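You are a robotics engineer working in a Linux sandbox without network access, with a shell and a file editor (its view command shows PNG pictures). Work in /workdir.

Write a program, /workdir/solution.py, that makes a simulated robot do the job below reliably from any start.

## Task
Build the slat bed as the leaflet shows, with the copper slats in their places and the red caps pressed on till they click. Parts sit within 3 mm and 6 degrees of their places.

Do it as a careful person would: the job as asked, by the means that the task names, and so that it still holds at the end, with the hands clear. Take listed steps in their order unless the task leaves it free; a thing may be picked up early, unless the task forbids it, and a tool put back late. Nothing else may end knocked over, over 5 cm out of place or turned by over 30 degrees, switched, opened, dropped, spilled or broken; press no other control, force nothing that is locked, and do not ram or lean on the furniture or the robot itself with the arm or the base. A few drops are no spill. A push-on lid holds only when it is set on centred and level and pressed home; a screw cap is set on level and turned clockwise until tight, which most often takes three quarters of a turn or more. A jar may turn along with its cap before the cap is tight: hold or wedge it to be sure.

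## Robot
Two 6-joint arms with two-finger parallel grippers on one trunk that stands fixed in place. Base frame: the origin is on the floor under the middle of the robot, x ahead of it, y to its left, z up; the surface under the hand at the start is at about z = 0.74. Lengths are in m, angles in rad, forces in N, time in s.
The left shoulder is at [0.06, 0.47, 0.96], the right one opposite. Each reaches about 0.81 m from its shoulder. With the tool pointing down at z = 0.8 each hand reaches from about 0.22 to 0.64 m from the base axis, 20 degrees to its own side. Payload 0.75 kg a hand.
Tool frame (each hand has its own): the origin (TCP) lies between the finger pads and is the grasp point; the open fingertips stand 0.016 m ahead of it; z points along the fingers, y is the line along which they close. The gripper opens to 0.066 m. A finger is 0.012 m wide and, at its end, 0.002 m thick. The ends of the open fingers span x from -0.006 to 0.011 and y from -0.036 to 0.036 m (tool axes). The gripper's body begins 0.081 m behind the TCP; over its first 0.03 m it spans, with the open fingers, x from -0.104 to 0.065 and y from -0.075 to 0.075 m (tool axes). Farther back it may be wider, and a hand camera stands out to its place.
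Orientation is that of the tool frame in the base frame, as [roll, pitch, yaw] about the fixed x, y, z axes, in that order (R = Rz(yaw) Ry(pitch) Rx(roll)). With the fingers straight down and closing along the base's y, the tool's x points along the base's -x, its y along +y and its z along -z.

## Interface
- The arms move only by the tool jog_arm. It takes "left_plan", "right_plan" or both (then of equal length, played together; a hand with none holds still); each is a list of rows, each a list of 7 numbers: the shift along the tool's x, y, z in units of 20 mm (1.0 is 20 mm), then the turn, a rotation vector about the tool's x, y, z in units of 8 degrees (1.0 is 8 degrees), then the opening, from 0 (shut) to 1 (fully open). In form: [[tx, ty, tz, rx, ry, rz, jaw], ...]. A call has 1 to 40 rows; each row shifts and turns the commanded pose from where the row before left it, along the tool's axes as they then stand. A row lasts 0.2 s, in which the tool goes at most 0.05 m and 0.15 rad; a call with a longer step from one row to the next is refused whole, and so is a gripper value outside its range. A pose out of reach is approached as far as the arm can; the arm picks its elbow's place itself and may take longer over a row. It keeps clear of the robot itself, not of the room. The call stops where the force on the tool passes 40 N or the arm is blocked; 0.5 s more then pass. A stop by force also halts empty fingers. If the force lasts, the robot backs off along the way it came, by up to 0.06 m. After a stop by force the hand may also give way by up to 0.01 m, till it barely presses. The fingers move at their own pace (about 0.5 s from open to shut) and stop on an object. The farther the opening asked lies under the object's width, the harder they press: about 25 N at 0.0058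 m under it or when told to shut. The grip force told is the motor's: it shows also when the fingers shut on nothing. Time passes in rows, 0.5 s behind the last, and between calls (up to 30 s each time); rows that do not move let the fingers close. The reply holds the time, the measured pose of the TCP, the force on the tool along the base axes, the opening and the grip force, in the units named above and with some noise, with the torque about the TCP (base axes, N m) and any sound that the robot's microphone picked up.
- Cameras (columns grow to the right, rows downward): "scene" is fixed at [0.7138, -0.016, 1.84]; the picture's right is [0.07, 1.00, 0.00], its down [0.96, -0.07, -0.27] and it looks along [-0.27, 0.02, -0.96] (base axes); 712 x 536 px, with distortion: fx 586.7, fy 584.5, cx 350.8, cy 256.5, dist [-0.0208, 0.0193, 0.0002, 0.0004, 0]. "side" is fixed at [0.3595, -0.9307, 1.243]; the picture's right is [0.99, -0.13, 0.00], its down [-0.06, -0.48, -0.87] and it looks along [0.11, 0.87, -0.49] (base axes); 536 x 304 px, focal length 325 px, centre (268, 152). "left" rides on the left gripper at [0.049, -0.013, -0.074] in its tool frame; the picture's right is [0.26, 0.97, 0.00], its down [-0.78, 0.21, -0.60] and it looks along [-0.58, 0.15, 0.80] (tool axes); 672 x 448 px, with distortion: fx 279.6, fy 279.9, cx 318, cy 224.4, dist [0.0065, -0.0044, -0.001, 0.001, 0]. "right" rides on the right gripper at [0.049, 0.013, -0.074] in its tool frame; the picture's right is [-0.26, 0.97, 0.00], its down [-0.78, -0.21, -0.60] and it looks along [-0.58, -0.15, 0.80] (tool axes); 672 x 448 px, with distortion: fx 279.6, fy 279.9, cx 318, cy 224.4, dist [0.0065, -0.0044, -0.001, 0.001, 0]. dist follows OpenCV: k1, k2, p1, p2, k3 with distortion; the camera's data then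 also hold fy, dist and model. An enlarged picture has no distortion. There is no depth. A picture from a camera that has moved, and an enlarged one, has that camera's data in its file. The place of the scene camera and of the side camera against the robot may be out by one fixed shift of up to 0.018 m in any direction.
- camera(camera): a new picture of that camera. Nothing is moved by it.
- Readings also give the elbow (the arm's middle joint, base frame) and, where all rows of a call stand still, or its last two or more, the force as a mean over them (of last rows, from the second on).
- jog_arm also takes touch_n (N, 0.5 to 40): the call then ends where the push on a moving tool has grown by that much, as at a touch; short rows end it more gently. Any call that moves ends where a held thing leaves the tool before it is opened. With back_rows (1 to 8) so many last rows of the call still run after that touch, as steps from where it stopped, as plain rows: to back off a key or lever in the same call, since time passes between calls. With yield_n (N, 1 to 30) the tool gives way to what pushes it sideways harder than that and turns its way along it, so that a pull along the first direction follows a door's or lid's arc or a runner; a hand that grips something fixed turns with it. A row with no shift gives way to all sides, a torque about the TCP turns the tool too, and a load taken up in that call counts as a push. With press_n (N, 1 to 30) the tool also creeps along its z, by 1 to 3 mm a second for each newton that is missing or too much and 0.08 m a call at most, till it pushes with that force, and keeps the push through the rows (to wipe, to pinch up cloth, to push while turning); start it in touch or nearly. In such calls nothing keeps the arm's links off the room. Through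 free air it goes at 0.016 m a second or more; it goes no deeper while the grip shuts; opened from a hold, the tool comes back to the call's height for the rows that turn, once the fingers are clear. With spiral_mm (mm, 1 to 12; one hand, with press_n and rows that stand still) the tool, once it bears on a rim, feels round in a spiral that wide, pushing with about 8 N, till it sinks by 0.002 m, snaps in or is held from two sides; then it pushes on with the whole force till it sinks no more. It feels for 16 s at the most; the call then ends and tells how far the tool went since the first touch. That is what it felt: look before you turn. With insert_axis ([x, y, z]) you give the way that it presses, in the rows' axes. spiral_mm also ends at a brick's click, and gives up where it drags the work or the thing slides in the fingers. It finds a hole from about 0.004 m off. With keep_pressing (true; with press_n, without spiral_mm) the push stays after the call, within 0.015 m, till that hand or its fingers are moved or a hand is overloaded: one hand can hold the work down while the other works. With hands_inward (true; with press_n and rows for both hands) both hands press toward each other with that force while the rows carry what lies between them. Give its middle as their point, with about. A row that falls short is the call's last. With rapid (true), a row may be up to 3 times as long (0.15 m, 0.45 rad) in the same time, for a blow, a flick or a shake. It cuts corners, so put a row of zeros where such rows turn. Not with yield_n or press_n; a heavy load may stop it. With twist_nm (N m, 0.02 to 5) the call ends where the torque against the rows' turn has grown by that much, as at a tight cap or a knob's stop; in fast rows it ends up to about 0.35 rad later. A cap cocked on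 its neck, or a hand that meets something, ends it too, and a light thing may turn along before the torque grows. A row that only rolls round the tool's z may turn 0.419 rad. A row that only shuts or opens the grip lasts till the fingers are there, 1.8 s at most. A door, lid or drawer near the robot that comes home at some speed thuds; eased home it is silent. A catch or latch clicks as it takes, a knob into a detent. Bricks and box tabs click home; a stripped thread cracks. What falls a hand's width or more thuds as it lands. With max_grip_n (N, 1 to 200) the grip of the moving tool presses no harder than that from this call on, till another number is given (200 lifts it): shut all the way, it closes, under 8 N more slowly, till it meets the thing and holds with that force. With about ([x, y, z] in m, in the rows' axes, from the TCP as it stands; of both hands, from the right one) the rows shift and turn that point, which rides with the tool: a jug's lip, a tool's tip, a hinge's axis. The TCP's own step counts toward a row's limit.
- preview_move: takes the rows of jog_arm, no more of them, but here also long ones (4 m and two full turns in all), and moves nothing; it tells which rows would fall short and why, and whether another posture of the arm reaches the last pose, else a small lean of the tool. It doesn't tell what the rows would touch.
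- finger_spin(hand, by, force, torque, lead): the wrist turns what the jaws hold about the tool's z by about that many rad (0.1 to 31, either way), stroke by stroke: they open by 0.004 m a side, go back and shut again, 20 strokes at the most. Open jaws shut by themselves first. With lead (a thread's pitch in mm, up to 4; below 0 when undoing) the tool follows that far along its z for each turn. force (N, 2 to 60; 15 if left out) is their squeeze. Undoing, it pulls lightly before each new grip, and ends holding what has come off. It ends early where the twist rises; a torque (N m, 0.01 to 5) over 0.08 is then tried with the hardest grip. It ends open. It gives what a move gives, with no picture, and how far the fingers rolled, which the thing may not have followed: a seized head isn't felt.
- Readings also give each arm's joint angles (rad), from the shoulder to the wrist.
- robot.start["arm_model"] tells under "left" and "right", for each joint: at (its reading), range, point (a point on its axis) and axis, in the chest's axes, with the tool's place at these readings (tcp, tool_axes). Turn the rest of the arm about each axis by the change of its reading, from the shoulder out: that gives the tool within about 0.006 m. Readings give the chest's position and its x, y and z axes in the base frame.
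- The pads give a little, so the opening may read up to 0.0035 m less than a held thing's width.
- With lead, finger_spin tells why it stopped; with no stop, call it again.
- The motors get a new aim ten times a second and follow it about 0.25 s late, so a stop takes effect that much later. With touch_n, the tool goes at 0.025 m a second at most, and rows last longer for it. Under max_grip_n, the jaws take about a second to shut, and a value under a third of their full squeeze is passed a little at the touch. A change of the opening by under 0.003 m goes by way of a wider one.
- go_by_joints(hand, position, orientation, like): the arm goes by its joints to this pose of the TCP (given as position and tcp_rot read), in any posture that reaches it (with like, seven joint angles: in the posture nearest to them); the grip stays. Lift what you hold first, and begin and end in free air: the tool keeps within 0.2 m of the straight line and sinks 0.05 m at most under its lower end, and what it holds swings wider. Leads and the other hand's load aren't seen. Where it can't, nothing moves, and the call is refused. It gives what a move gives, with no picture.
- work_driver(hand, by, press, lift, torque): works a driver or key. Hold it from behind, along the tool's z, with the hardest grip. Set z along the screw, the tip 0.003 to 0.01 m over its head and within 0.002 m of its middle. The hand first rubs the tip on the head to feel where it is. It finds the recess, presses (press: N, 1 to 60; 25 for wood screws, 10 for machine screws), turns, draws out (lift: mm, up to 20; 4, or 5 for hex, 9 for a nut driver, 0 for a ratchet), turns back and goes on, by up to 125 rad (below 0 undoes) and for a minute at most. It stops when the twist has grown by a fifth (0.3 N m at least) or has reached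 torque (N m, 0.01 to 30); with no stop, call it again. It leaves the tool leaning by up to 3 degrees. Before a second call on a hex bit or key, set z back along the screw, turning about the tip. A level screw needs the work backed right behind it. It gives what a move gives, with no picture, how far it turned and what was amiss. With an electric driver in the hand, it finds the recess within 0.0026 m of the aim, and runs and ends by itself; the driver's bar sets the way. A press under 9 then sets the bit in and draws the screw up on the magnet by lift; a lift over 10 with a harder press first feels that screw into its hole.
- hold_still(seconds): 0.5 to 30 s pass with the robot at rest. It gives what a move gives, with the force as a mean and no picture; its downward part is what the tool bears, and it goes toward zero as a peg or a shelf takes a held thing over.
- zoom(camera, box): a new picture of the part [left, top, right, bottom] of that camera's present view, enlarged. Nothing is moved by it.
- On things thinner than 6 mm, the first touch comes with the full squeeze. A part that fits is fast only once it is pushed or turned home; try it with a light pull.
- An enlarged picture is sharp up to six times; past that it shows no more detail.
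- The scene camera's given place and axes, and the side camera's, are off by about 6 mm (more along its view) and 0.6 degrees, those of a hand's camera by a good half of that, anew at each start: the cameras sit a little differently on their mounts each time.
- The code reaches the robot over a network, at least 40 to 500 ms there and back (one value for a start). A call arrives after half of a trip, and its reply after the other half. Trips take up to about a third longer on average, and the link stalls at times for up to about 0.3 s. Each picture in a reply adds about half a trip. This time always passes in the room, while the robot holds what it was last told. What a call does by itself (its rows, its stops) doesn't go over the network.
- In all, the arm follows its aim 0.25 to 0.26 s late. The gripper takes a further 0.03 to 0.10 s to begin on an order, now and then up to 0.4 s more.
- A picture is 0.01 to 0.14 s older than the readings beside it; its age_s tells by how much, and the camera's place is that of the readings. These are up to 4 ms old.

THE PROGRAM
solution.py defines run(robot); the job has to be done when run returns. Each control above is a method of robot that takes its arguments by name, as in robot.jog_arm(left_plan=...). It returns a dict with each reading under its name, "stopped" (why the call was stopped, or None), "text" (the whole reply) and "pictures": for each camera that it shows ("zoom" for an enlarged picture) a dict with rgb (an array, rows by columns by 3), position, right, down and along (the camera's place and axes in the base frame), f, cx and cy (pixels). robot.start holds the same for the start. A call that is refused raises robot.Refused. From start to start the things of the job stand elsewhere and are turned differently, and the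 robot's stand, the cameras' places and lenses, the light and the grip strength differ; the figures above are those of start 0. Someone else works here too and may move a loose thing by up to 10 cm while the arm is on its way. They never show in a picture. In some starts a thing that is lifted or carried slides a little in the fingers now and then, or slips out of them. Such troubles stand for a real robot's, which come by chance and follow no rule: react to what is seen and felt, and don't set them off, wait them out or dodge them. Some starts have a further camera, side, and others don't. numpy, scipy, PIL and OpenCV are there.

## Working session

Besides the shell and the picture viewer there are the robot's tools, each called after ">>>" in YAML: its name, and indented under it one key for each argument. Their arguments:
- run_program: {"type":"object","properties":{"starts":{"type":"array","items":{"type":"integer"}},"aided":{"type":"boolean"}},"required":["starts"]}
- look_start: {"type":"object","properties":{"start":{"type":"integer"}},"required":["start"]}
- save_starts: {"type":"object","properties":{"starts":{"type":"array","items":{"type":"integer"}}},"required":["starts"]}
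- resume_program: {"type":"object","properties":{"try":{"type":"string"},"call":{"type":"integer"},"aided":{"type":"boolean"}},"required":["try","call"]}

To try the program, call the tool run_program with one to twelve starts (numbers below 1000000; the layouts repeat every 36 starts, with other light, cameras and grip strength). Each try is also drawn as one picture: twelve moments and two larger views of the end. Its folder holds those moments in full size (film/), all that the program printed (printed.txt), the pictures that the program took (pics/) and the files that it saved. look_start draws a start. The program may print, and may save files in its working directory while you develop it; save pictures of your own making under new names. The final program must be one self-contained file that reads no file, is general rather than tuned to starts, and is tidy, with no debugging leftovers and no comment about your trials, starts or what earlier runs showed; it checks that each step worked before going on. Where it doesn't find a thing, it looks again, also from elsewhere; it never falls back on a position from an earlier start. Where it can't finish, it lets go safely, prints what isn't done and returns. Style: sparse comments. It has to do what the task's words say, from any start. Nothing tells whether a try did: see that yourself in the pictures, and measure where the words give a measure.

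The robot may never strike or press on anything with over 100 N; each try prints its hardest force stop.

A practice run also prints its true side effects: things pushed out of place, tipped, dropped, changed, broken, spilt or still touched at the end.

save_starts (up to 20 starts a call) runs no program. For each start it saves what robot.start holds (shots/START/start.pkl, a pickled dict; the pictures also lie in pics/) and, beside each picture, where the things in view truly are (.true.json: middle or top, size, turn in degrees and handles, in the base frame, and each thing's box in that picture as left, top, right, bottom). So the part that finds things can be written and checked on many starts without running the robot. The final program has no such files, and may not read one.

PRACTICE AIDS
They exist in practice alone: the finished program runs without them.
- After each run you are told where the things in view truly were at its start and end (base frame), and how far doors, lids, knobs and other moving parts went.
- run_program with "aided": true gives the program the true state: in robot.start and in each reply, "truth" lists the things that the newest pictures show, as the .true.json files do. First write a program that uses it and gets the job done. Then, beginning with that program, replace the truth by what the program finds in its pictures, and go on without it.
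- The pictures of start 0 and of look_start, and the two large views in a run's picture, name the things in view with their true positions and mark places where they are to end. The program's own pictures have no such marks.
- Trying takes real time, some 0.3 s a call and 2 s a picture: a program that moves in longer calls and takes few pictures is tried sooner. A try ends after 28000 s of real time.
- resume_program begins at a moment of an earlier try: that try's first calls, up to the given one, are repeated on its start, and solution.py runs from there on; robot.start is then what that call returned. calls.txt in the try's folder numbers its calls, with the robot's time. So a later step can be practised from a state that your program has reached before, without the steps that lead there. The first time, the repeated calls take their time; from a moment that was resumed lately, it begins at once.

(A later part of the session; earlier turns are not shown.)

```bash
cd /workdir && cat src/a_geometry.py && cat src/c_arm.py
```

```text
"""Builds the slat bed of the leaflet with both arms.

Things are located by fitting their edges to the camera pictures. One Kalman filter holds their
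places together with the errors of the cameras and arms, so each picture also calibrates the robot.
"""
import contextlib
import functools
import itertools
import re
from collections import namedtuple

import cv2
import numpy as np
from scipy.spatial import ConvexHull
from scipy.spatial.transform import Rotation

cv2.setNumThreads(1)

MM = 1e-3
TABLE = 0.74
CRUISE = TABLE + 0.108          # nothing that travels hangs lower than this
COPPER_SLOTS = (3, 5, 6, 8)
PITCH = 26
FULL_OPENING = 0.066


class Trouble(Exception):
    """A step did not work out."""


# ---------------------------------------------------------------- poses

def pose(p=(0, 0, 0), R=None):
    T = np.eye(4)
    T[:3, 3] = p
    if R is not None:
        T[:3, :3] = R
    return T


def rot_x(a):
    c, s = np.cos(a), np.sin(a)
    return np.array([[1, 0, 0], [0, c, -s], [0, s, c]])


def rot_y(a):
    c, s = np.cos(a), np.sin(a)
    return np.array([[c, 0, s], [0, 1, 0], [-s, 0, c]])


def rot_z(a):
    c, s = np.cos(a), np.sin(a)
    return np.array([[c, -s, 0], [s, c, 0], [0, 0, 1]])


def flat(x, y, z, yaw=0.0):
    return pose((x, y, z), rot_z(yaw))


def yaw_of(T):
    return np.arctan2(T[1, 0], T[0, 0])


def twist(v):
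    return pose(v[:3], cv2.Rodrigues(np.array(v[3:], float))[0])


def untwist(T):
    return np.r_[T[:3, 3], cv2.Rodrigues(T[:3, :3])[0].ravel()]


def inv(T):
    return pose(-T[:3, 3] @ T[:3, :3], T[:3, :3].T)


def carry(T, points):
    return np.asarray(points) @ T[:3, :3].T + T[:3, 3]


def raised(T, height):
    return pose((0, 0, height)) @ T


def backed(T, distance):
    return T @ pose((0, 0, -distance))


def between(A, B, share):
    return A @ twist(share * untwist(inv(A) @ B))


def pointing(heading, lean):
    """Tool axes for fingers that point down and lean toward a heading."""
    return rot_z(heading) @ rot_y(np.pi - lean)


def nearness(T):
    return lambda other: np.linalg.norm(other[:3, 3] - T[:3, 3])


def spread(mm, degrees):
    return np.r_[np.broadcast_to(mm, 3) * MM, np.radians(np.broadcast_to(degrees, 3))]


# ---------------------------------------------------------------- shapes (in mm)

def corners(xs, ys, zs):
    return np.array(list(itertools.product(xs, ys, zs)), float)


def rectangle(x0, x1, y0, y1, z):
    return [(x0, y0, z), (x1, y0, z), (x1, y1, z), (x0, y1, z)]


def rounded(half_x, half_y, radius, z):
    return [(sx * (half_x - radius) + radius * np.cos(a), sy * (half_y - radius) + radius * np.sin(a), z)
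            for k, (sx, sy) in enumerate([(1, 1), (-1, 1), (-1, -1), (1, -1)])
            for a in (k + np.arange(4) / 3) * np.pi / 2]


def circle(x, y, z, radius, n):
    return [(x + radius * np.cos(a), y + radius * np.sin(a), z) for a in np.arange(n) * 2 * np.pi / n]


def along_edges(edges, step):
    """Points along line segments, with their directions, segment numbers and spacings."""
    first, run = edges[:, 0], edges[:, 1] - edges[:, 0]
    length = np.linalg.norm(run, axis=1)
    count = np.maximum(1, (length / step).astype(int))
    k = np.repeat(np.arange(len(edges)), count)
    share = (np.arange(len(k)) - np.repeat(np.cumsum(count) - count, count) + 0.5) / count[k]
    return first[k] + run[k] * share[:, None], (run / length[:, None])[k], k, (length / count)[k]


class Shape:
    """Edges to be seen, and convex solids that hide things or collide."""

    def __init__(self):
        self.edges, self.hulls, self.posts = [], [], []
        self.usual = 0.66       # share of the edges that a right fit mostly finds

    def line(self, points, closed=False):
        points = np.array(points, float) * MM
        self.edges += list(zip(points, np.roll(points, -1, 0)))[:None if closed else -1]

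    def solid(self, points):
        self.hulls.append(np.array(points, float) * MM)

    def prism(self, near, far):
        self.line(near, True)
        self.line(far, True)
        for pair in zip(near, far):
            self.line(pair)

    def plate(self, profile, thickness):
        self.prism(*([(x, y, z) for x, z in profile] for y in (-thickness / 2, thickness / 2)))

    def block(self, near, far):
        self.prism(near, far)
        self.solid(near + far)

    def post(self, x, y, radius, z0, z1):
        self.posts.append(np.array([x, y, radius, z0, z1]) * MM)
        self.solid(circle(x, y, z0, radius, 8) + circle(x, y, z1, radius, 8))

    def done(self):
        self.edges = np.array(self.edges)
        planes = [np.unique(ConvexHull(h).equations.round(7), axis=0) for h in self.hulls]
        most = max(map(len, planes))
        self.planes = np.array([np.resize(p, (most, 4)) for p in planes])
        vertices = np.vstack(self.hulls)
        self.low, self.high = vertices.min(0), vertices.max(0)
        self.box = corners(*zip(self.low, self.high))
        self.vertices = vertices
        self.skin = np.vstack([vertices, along_edges(self.edges, 5 * MM)[0]])
        return self


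FLOOR, BLOCK_TOP, PIN_TOP, COMB_Y, PIN_X, PIN_Y = 6.9, 49.4, 66, 54, 143, 76
COMB_BASE, COMB_TOP, NOTCH_FLOOR, FENCE_BASE, CAP_TOP = 9.1, 38.3, 20.5, 4.5, 16.8
CAP_REST = 56.5                 # where a cap comes to rest on its pin before it is pressed
NOTCHES = (np.arange(10) - 4.5) * PITCH
TRAY_SIZE, TRAY_FLOOR, HOLDER_FLOOR, TRAY_COMBS = (170, 137.5), 5, 9, (107.5, 77.5)
RACK_SIZE = (100, 138.5)


def frame_shape():
    s = Shape()
    length, width, wall, inner, block = 152, 90, 43.2, 86.4, (136.2, 148)
    s.line(rectangle(-length, length, -width, width, 2.9), True)
    s.line(rectangle(-block[0], block[0], -inner, inner, FLOOR), True)
    s.solid(corners((-length, length), (-width, width), (0, FLOOR)))
    near, far, top, bevel = COMB_Y - 2.5, COMB_Y + 2.5, BLOCK_TOP, 2
    middle = [(-near, FLOOR), (-near, top - bevel), (bevel - near, top), (near - bevel, top),
              (near, top - bevel), (near, FLOOR)]
    outer = [(far, FLOOR), (far, top - bevel), (far + bevel, top), (86, top), (86, FLOOR)]
    for e in (1, -1):
        s.line([(-length, e * width, 2.9), (-length, e * width, wall), (length, e * width, wall),
                (length, e * width, 2.9)])
        s.line([(-block[0], e * inner, wall), (block[0], e * inner, wall)])
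        s.line([(e * length, -inner, 45.4), (e * length, inner, 45.4)])
        s.solid(corners((-length, length), (e * width, e * inner), (0, wall)))
        s.solid(corners((e * length, e * block[1]), (-inner, inner), (0, 45.4)))
        for profile in (middle, outer, [(-y, z) for y, z in outer]):
            s.line([(e * block[0], y, z) for y, z in profile])
            s.line([(e * block[1], y, z) for y, z in profile[1:-1]])
            for y, z in profile[1:-1]:
                s.line([(e * x, y, z) for x in block])
            s.solid([(e * x, y, z) for y, z in profile for x in block])
        for y in (PIN_Y, -PIN_Y):
            s.post(e * PIN_X, y, 3.5, top, PIN_TOP - 1.1)
            s.line(circle(e * PIN_X, y, PIN_TOP - 1.1, 3.5, 12), True)
            s.line(circle(e * PIN_X, y, PIN_TOP, 2.4, 8), True)
    return s.done()


def pan_shape():
    s = Shape()
    s.usual = 0.5
    s.line(rounded(100, 37, 6, 19), True)
    s.line(rounded(97.5, 34.5, 4, 19), True)
    s.line(rounded(100, 37, 6, 0.5), True)
    s.solid(corners((-97, 97), (-34, 34), (0, 2)))
    for e in (1, -1):
        s.solid(corners((-94, 94), (e * 34.7, e * 36.8), (0, 19)))
        s.solid(corners((e * 97.7, e * 99.8), (-31, 31), (0, 19)))
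    return s.done()


def comb_shape():
    s = Shape()
    length, top, bevel = 147, COMB_TOP, 2
    profile = [(length, top), (length, bevel), (length - bevel, 0), (bevel - length, 0),
               (-length, bevel), (-length, top)]
    for x in NOTCHES:
        profile += [(x - 4, top), (x - 2, top - bevel), (x - 2, NOTCH_FLOOR), (x + 2, NOTCH_FLOOR),
                    (x + 2, top - bevel), (x + 4, top)]
    s.plate(profile, 4)
    s.solid(corners((bevel - length, length - bevel), (-2, 2), (0, NOTCH_FLOOR)))
    for a, b in zip(np.r_[-length, NOTCHES + 2], np.r_[NOTCHES - 2, length]):
        tooth = [(a, bevel), (b, bevel), (a, top - bevel), (b, top - bevel), (a + bevel, top), (b - bevel, top)]
        s.solid([(x, y, z) for x, z in tooth for y in (-2, 2)])
    return s.done()


def slat_shape():
    s = Shape()
    half = [(83, 0), (85, 2), (85, 19.2), (64, 19.2), (64, 37.6), (62, 39.6)]
    s.plate(half + [(-x, z) for x, z in half[::-1]], 2.6)
    for piece in (half[:3], [(64, 0)] + half[4:]):
        s.solid([(e * x, y, z) for x, z in piece for e in (1, -1) for y in (-1.3, 1.3)])
    return s.done()


def fence_shape():
    s = Shape()
    s.block(rectangle(-152, 152, -10, 10, 0), rectangle(-152, 152, -10, 10, FENCE_BASE))
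    s.block(rectangle(-104.6, 104.6, -2.8, 2.8, FENCE_BASE), rectangle(-104.6, 104.6, -2.8, 2.8, 35.3))
    for x in (PIN_X, -PIN_X):
        s.line(circle(x, 0, FENCE_BASE, 4.3, 12), True)
    return s.done()


def cap_shape():
    s = Shape()
    s.usual = 0.6
    s.post(0, 0, 8, 0, CAP_TOP - 0.8)
    for z, radius in ((CAP_TOP - 0.8, 8), (11, 8), (0, 8), (0, 3.7)):
        s.line(circle(0, 0, z, radius, 16), True)
    return s.done()


def tray_shape(size, holders):
    s = Shape()
    x, y = size
    s.line(rounded(x, y, 12, 9), True)
    s.line(rounded(x - 4, y - 4, 8, 9), True)
    s.solid(corners((4 - x, x - 4), (4 - y, y - 4), (0, TRAY_FLOOR)))
    for e in (1, -1):
        s.solid(corners((12 - x, x - 12), (e * (y - 4), e * y), (0, 9)))
        s.solid(corners((e * (x - 4), e * x), (12 - y, y - 12), (0, 9)))
        s.solid(corners((e * (holders[0] - 5), e * (holders[0] + 5)), holders[1:], (TRAY_FLOOR, 20)))
    return s.done()


@functools.lru_cache(None)
def finger_shape(opening_mm):
    s = Shape()
    g = opening_mm / 2
    levels = [(16.5, -3, 10, 0, 2.5), (0, -9, 13, 0, 9), (-22, -18, 18, 1.5, 20), (-46, -29, 31, 4, 29),
              (-75, -24, 24, 6, 29)]
    for e in (1, -1):
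        faces = [rectangle(x0, x1, e * (g + y0), e * (g + y1), z) for z, x0, x1, y0, y1 in levels]
        for near, far in zip(faces, faces[1:]):
            s.block(near, far)
    return s.done()


def hand_shape():
    s = Shape()
    s.block(rectangle(-24, 24, -78, 78, -73), rectangle(-36, 33, -78, 78, -102))
    s.block(rectangle(-42, 42, -40, 40, -102), rectangle(-42, 42, -42, 42, -235))
    s.block(rectangle(-110, -40, -27, 27, -92), rectangle(-120, -40, -27, 27, -122))
    s.block(rectangle(-120, -40, -27, 27, -122), rectangle(-82, -40, -27, 27, -141))
    s.block(rectangle(42, 62, -27, 27, -70), rectangle(24, 68, -27, 27, -94))
    return s.done()


def link_shape():
    s = Shape()
    s.block(rectangle(-45, 45, -50, 50, -45), rectangle(-40, 40, -42, 42, 300))
    return s.done()


def backdrop_shape():
    """Space kept free for what stands behind the work, such as the leaflet."""
    s = Shape()
    s.block(rectangle(0, 300, -900, 900, 0), rectangle(130, 300, -900, 900, 330))
    return s.done()


def sweep_shape():
    """The frame with room for the fingers that slide it."""
    s = Shape()
    s.block(rectangle(-160, 160, -98, 98, 0), rectangle(-160, 160, -98, 98, 60))
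    return s.done()


FRAME, HAND, LINK, BACKDROP, SWEEP = frame_shape(), hand_shape(), link_shape(), backdrop_shape(), sweep_shape()
TRAY, RACK = tray_shape(TRAY_SIZE, (100, 65, 120)), tray_shape(RACK_SIZE, (50, -128, 128))

# Where a part may be gripped: places along and across it, height of the fingertips, width between them and
# how much wider they open. roll turns all that about the part's length; push: how far they feel for the ground.
Spot = namedtuple("Spot", "offsets walls tip width wide cost roll push", defaults=(0, 0, 0))
# turns: symmetry; slack: opening added to let it go; weight in N
Kind = namedtuple("Kind", "name shape turns slack weight spots")
MAKESHIFT = 4                   # spots that cost this much serve only to pick up a fallen part


def fallen_spots(thickness, height, tip):
    """A pinch at the very top, for a part that stands close to another, and grips for one that lies flat."""
    return (Spot((-26, 0, 26), (0,), height - 8.5, thickness, 6, MAKESHIFT),
            *(Spot((-26, 0, 26), (e * height / 2,), tip, height, 14, MAKESHIFT, e * np.pi / 2, 5.5) for e in (1, -1)))


PAN = Kind("pan", pan_shape(), 2, 10, 1.3, (Spot((-40, -20, 0, 20, 40), (35.8, -35.8), 4.5, 2.7, 18),))
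COMB = Kind("comb", comb_shape(), 2, 7, 3.2, (
    Spot((-52, -26, 0, 26, 52), (0,), 16, 4, 16), *fallen_spots(4, COMB_TOP, 0.5)))
SLAT = Kind("slat", slat_shape(), 2, 7, 1.2, (
    Spot((-40, -27, -14, 0, 14, 27, 40), (0,), 18, 2.6, 13), *fallen_spots(2.6, 39.6, 1.2)))
FENCE = Kind("fence", fence_shape(), 2, 6, 1.7, (
    Spot((-50, -25, 0, 25, 50), (0,), 15, 5.6, 18), *fallen_spots(5.6, 35.3, 1.5)))
CAP = Kind("cap", cap_shape(), 12, 10, 0, (
    *(Spot((0,), (0,), tip, 16, 20, cost) for tip, cost in ((3, 0), (7, 1), (10.6, 3))),
    Spot((-3.5,), (0,), 4, 16, 20, 3.5)))
LONG_WALL = Kind("wall", FRAME, 2, 10, 0, (Spot((-110, -75, -40, 0, 40, 75, 110), (88.2, -88.2), 20, 3.6, 18),))
END_WALL = Kind("end", FRAME, 2, 10, 0, (Spot((-32, 0, 32), (144, -144), 27, 16, 18),))
SLAT_END = Kind("slat", SLAT.shape, 2, 7, 0, tuple(Spot((-77, -81), (0,), tip, 2.6, 6, tip / 6) for tip in (3, 6, 9)))


def distance_to(shape, T, points, limit):
    local = (points - T[:3, 3]) @ T[:3, :3]
    local = local[((local > shape.low - limit) & (local < shape.high + limit)).all(1)]
    if not len(local):
        return limit
    planes = shape.planes.reshape(-1, 4)
    depth = (local @ planes[:, :3].T + planes[:, 3]).reshape(len(local), *shape.planes.shape[:2])
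    return min(limit, depth.max(2).min())


def gap(these, those, limit=0.02):
    """Least distance, up to the limit, between two lists of (shape, pose)."""
    for (a, A), (b, B) in itertools.product(these, those):
        box = carry(inv(A) @ B, b.box)
        if (box.min(0) < a.high + limit).all() and (box.max(0) > a.low - limit).all():
            limit = min(distance_to(a, A, carry(B, b.skin), limit), distance_to(b, B, carry(A, a.skin), limit))
            if limit <= 0:
                break
    return limit


def lowest(bodies):
    return min((shape.vertices @ T[2, :3]).min() + T[2, 3] for shape, T in bodies)


def hidden(eye, points, bodies):
    """Which points the bodies hide from the eye."""
    out = np.zeros(len(points), bool)
    for shape, T in bodies:
        origin, rays = (eye - T[:3, 3]) @ T[:3, :3], (points - eye) @ T[:3, :3] + 1e-12
        a, b = (shape.low - origin) / rays, (shape.high - origin) / rays
        enter, leave = np.minimum(a, b).max(1), np.maximum(a, b).min(1)
        near = np.flatnonzero(~out & (np.maximum(enter, 0) < np.minimum(leave, 1)))
        if len(near):
            height = shape.planes[..., :3] @ origin + shape.planes[..., 3] + 0.35 * MM
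            outside = height.max(1) > 0.004
            planes = shape.planes[outside]
            slope = (rays[near] @ planes[..., :3].reshape(-1, 3).T).reshape(len(near), *planes.shape[:2])
            t = -height[outside] / (slope + 1e-15)
            out[near] = (np.where(slope < 0, t, 0).max(2) < np.where(slope >= 0, t, 1).min(2)).any(1)
    return out


# ---------------------------------------------------------------- arms

UPPER_ARM, ELBOW_SET, FOREARM, WRIST_TO_TOOL = 0.3, 0.0596, 0.3, 0.1997
JOINT_LOW = np.array([-2.9, -1.2, 0.42, -2.2, 0.22, -2.95])
JOINT_HIGH = np.array([2.9, 1.195, 2.75, 2.2, 2.1, 2.95])
FLEX = spread(0.6, 0.15)        # what the model of an arm leaves unexplained in any one posture
GIVE = np.array([4, 4.2, 3.8, 8, 8, 8]) * MM      # rad that the joints yield per N m
PAD = np.array([3, 0, 10]) * MM
ROW = np.repeat([0.02, np.radians(8)], 3)
SLIGHT = np.array([0.6, 1.5, 1.5, 1.5, 1.5, 1.5]) * MM      # joint moves that are not worth making


def links(q):
    """Poses of upper arm, forearm and tool, from the shoulder."""
    upper = rot_z(q[0]) @ rot_y(q[1])
    fore = upper @ rot_y(q[2])
    tool = fore @ rot_z(q[3]) @ rot_y(q[4]) @ rot_z(q[5])
    elbow = upper @ (ELBOW_SET, 0, UPPER_ARM)
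    return pose(R=upper), pose(elbow, fore), pose(elbow + FOREARM * fore[:, 2] + WRIST_TO_TOOL * tool[:, 2], tool)


def joint_axes(q, base):
    """Twists of the tool (velocity at the world's origin, spin) per turn of each joint."""
    upper, fore, tool = (base @ T for T in links(q))
    spins = np.array([base[:3, 2], upper[:3, 1], fore[:3, 1], fore[:3, 2],
                      fore[:3, :3] @ rot_z(q[3])[:, 1], tool[:3, 2]])
    pivots = [base[:3, 3]] * 2 + [fore[:3, 3]] + [tool[:3, 3] - WRIST_TO_TOOL * tool[:3, 2]] * 3
    return np.vstack([np.cross(pivots, spins).T, spins.T])


def posture(T):
    """Joint angles, elbow up, for a tool pose given from the shoulder; None out of reach."""
    x, y, z = T[:3, 3] - WRIST_TO_TOOL * T[:3, 2]
    upper, kink = np.hypot(ELBOW_SET, UPPER_ARM), np.arctan2(ELBOW_SET, UPPER_ARM)
    cosine = (x * x + y * y + z * z - upper ** 2 - FOREARM ** 2) / (2 * upper * FOREARM)
    if abs(cosine) > 1:
        return None
    bend, waist = np.arccos(cosine), np.arctan2(y, x)
    lift = np.arctan2(np.hypot(x, y), z) - np.arctan2(FOREARM * np.sin(bend), upper + FOREARM * cosine) - kink
    M = (rot_z(waist) @ rot_y(lift + bend + kink)).T @ T[:3, :3]
    return np.array([waist, lift, bend + kink, np.arctan2(M[1, 2], M[0, 2]), np.arccos(np.clip(M[2, 2], -1, 1)),
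                     np.arctan2(M[2, 1], -M[2, 0])])


def trail(q, weight=0):
    """How far the joints end from their aims when they came upward (first row) or downward in angle."""
    out = np.sin(q[1] + 0.2)
    torque = -weight * joint_axes(q, pose(-links(q)[2][:3, 3]))[2]
    return MM * (np.array([[-1.6, 3 + 6 * out, 1.7, -1.5, 1, -1.4], [1.6, 17 + 27 * out, 12, 1.5, 3.8, 1.4]])
                 + torque * [[0, 2.2, 3.8, 8, 8, 0], [0, 6.3, 3.8, 8, 8, 0]])


def eased(steps):
    return (1 - np.cos(np.pi * np.arange(1, steps + 1) / steps)) / 2


class Joints(Node):
    """The chain from shoulder to tool; its deviations are the errors of the joint readings."""
    q = np.zeros(6)

    @property
    def error(self):
        return self.world.x[self.slots]

    @property
    def local(self):
        return links(self.q + self.error)[2]

    def axes(self):
        return joint_axes(self.q + self.error, self.parent.T)


def camera_pose(picture):
    u, _, vt = np.linalg.svd(np.c_[picture["right"], picture["down"], picture["along"]])
    return pose(picture["position"], u @ vt)


class Arm:
    def __init__(self, world, start, side):
        self.side, self.outward = side, 1 if side == "left" else -1
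        self.signs = np.array([-1, 1, 1, -1, 1, -1]) if side == "left" else np.ones(6)
        self.shoulder = np.add(start["chest position"], start["arm_model"][side]["point"][1])
        self.base = Node(world, pose(self.shoulder), spread(6, 0.8))
        self.joints = Joints(world, pose(), np.array([15, 20, 20, 40, 50, 50]) * MM, self.base)
        self.tool = Node(world, pose(), FLEX, self.joints)
        self.pads = Node(world, pose(PAD), spread(0, 0), self.tool)
        self.joints.q = self.angles(start)
        self.aim_at(self.q)
        mount = inv(pose(self.shoulder) @ links(self.q)[2]) @ camera_pose(start["pictures"][side])
        self.camera = Node(world, mount, spread(3, 0.45), self.tool)
        self.rest = np.array([1.45 * self.outward, -0.2, 1.85, 0, 1.4, 0])
        self.opening = self.asked = FULL_OPENING
        self.held, self.grip, self.busy = None, None, False

    @property
    def q(self):
        return self.joints.q

    @property
    def T(self):
        return self.tool.T

    @property
    def lost(self):
        """Whether the fingers have shut further than what they held allows."""
        return self.held is not None and self.opening < self.grip.width / 3

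    def angles(self, reply):
        """The coarse joint readings, made to agree with the finer reading of the tool's position."""
        q = np.delete(reply[self.side + "_joint angles"], 2) * self.signs
        at = links(q)[2][:3, 3]
        return q + np.linalg.pinv(joint_axes(q, pose(-at))[:3]) @ (reply[self.side + "_position"] - self.shoulder - at)

    def update(self, reply):
        q = self.angles(reply)
        self.tool.fade(np.exp(-np.linalg.norm(q - self.q) / 0.5), FLEX)
        self.joints.q, self.opening = q, reply[self.side + "_opening"]

    def aim_at(self, q):
        self.aim, self.command = q, links(q)[2]

    def solve(self, T, spare=0.0):
        q = posture(inv(self.base.T) @ T @ inv(self.tool.local))
        if q is not None:
            q = q - self.joints.error
            if (q > JOINT_LOW + spare).all() and (q < JOINT_HIGH - spare).all() \
                    and q[2] > JOINT_LOW[2] + min(5 * spare, 0.15):
                return q
        return None

    def need(self, T):
        q = self.solve(T, -0.02)
        if q is None:
            raise Trouble(f"the {self.side} hand cannot reach {T[:3, 3].round(3)}")
        return q

    def drawn_in(self, T):
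        """The pose, brought nearer to the shoulder if it lies just out of reach."""
        inward = (self.shoulder - T[:3, 3]) * (1, 1, 0)
        poses = (pose(d * inward / np.linalg.norm(inward)) @ T for d in np.arange(0, 0.06, 0.003))
        return next((P for P in poses if self.solve(P, 0.002) is not None), T)

    def bodies(self, q=None, opening=None, loaded=True):
        base = self.base.T
        upper, fore, tool = (base @ T for T in links((self.q if q is None else q) + self.joints.error))
        tool = tool @ self.tool.local
        out = gripper(tool, self.opening if opening is None else opening) + [(LINK, fore), (LINK, upper)]
        if self.held and loaded:
            out.append((self.held.shape, tool @ inv(self.T) @ self.held.T))
        return out

    def line(self, *poses, start=None):
        """Postures along straight lines from the tool's pose through these."""
        out = []
        for A, B in zip([self.T if start is None else start, *poses], poses):
            move = untwist(inv(A) @ B)
            length = max(np.linalg.norm(move[:3]), np.linalg.norm(move[3:]) / 5)
            out += [self.need(A @ twist(share * move)) for share in eased(1 + int(np.sqrt(length / 0.002)))]
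        return out

    def swing(self, first, last):
        """Postures from one to another, the arm tipped up where anything would hang too low."""
        steps = 2 + int(np.abs((last - first) * (1.8, 1.8, 1.2, 1, 1, 1)).max() / 0.1)
        floor = min(CRUISE, *(lowest(self.bodies(q)) for q in (first, last)))
        out = []
        for share in eased(steps):
            q = first + share * (last - first)
            for _ in range(3):
                bodies = self.bodies(q)
                short = floor - lowest(bodies)
                if short > MM:
                    q = q - (0, short / max(0.3, np.linalg.norm(bodies[0][1][:2, 3] - self.shoulder[:2])), 0, 0, 0, 0)
            out.append(q)
        return out

    def lead(self, postures):
        """Aims that lead each joint by as much as friction and weight make it trail."""
        at, lag, way, out = self.q, self.q - self.aim, np.zeros(6), []
        for q in postures:
            moving = (abs(q - at) > SLIGHT) | ((q - at) * way > 0)
            way = np.where(moving, np.sign(q - at), way)
            lag = np.where(moving, np.where(way > 0, *trail(q, self.held.kind.weight if self.held else 0)), lag)
            at = np.where(moving, q, at)
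            out.append(at - lag)
        return out

    def rows(self, aims):
        """Steps of jog_arm, without the jaw, through the aims. The robot takes them to two decimals."""
        out = []
        for aim in aims:
            for count in itertools.count(1):
                poses = [links(self.aim + (aim - self.aim) * i / count)[2] for i in range(count + 1)]
                steps = np.array([untwist(inv(A) @ B) for A, B in zip(poses, poses[1:])])
                if (np.linalg.norm(steps.reshape(-1, 2, 3), axis=2) < (0.048, 0.145)).all():
                    break
            for T in poses[1:]:
                row = (untwist(inv(self.command) @ T) / ROW).round(2)
                self.command = self.command @ twist(row * ROW)
                out.append(row.tolist())
            self.aim = aim
        return out

    def miss(self, T, marks):
        """Level and upright distance of points that ride on the tool from where they lie at a pose."""
        error = carry(self.T, marks) - carry(T, marks)
        return np.linalg.norm(error[:, :2], axis=1).max(), abs(error[:, 2]).max()

    def lookout(self, tool):
        """The pose from which the hand looks at a grip before it goes down to it."""
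        T = backed(tool, 0.075)
        if self.solve(T) is None:
            T = raised(backed(tool, 0.03), 0.05)
        return self.drawn_in(raised(T, max(0, CRUISE - lowest(gripper(T, FULL_OPENING)))))

    def viewpoints(self, target, distances, elevations, swings, rolls=(0,)):
        """Postures from which the hand's camera looks between the fingers at the target."""
        eye = self.camera.local[:3, 3]
        sight = (0, 0, -0.005) - eye
        sight /= np.linalg.norm(sight)
        axis = np.cross(sight, (0, 0, 1))
        straighten = twist(np.r_[0, 0, 0, axis / np.linalg.norm(axis) * np.arccos(sight[2])])[:3, :3]
        bearing = np.arctan2(*(target - self.shoulder)[1::-1])
        for distance, elevation, swing, roll in itertools.product(distances, elevations, swings, rolls):
            R = pointing(bearing + np.radians(swing), np.radians(90 - elevation)) @ rot_z(np.radians(roll))
            T = pose(target - distance * R[:, 2] - R @ straighten @ eye, R @ straighten)
            q = self.solve(T, 0.08)
            if q is not None and T[0, 3] > 0.18 and lowest(self.bodies(q, FULL_OPENING)) > CRUISE + 0.015:
                yield q


def gripper(T, opening):
    return [(finger_shape(int(np.ceil(opening / MM))), T), (HAND, T)]


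# ---------------------------------------------------------------- grips

LEANS = (-30, -20, -10, 0, 10, 20, 28, 35, 42, 48)

# at: pose of the part, turned as the grip sees it
Hold = namedtuple("Hold", "cost grip at tool q")


class Grip:
    """A pose of the tool in the frame of a part."""

    def __init__(self, T, spot, cost=0.0):
        self.T, self.spot, self.cost = T, spot, cost
        self.width, self.wide = spot.width * MM, (spot.width + spot.wide) * MM
        self.proper = spot.cost < MAKESHIFT


@functools.lru_cache(None)
def grips(kind):
    out = []
    for spot in kind.spots:
        for offset, wall, lean in itertools.product(spot.offsets, spot.walls, LEANS):
            R = pointing(0, np.radians(lean))
            tip = spot.tip - min(R[2] @ (x, 0, 16.5) for x in (-3, 10))
            T = pose(R=rot_x(spot.roll)) @ pose((offset * MM - R[0] @ PAD, wall * MM, tip * MM), R)
            slant = (2 if spot.push else 0.7) * (lean / 40) ** 2 + 1.5 * (lean > 45)
            off_centre = (offset / 45) ** 2 if kind.shape is not FRAME else 0
            out.append(Grip(T, spot, spot.cost + slant + off_centre))
    return out


def strain(q):
    """Cost of a posture near the ends of the arm's ranges, at full stretch or with a straight wrist."""
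    excess = np.maximum(0, [(q[1] - 1.03) / 0.2, (0.85 - q[2]) / 0.3, (0.6 - q[4]) / 0.3,
                            abs(q[3]) - 1.1, abs(q[5]) - 2.3])
    return excess @ excess


def holds(arm, kind, T, choice):
    """Those of the grips that an arm can reach, and lift from, on a part at a pose."""
    out = []
    for turn in range(kind.turns):
        at = T @ flat(0, 0, 0, 2 * np.pi * turn / kind.turns)
        for grip in choice:
            tool = at @ grip.T
            q = arm.solve(tool, 0.02) if tool[2, 2] < -0.5 else None
            if q is not None and all(arm.solve(P, 0.02) is not None for P in (raised(tool, 0.05), backed(tool, 0.035))):
                out.append(Hold(grip.cost + strain(q) + 6 * tool[2, 1] ** 2, grip, at, tool, q))
    return out


@functools.lru_cache(None)
def grips_agree(first, second, turn):
    """Whether two hands have room on one part."""
    A, B = first.T, flat(0, 0, 0, np.pi * turn) @ second.T
    if abs(A[0, 3] - B[0, 3]) < 0.04 or (A[0, 3] - B[0, 3]) * (A[0, 2] - B[0, 2]) >= 0:
        return False
    return all(gap(gripper(backed(A, i), first.wide), gripper(backed(B, j), 0.03), 0.015) >= 0.015
               for i, j in ((0, 0), (0, 0.04), (0.04, 0)))
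```

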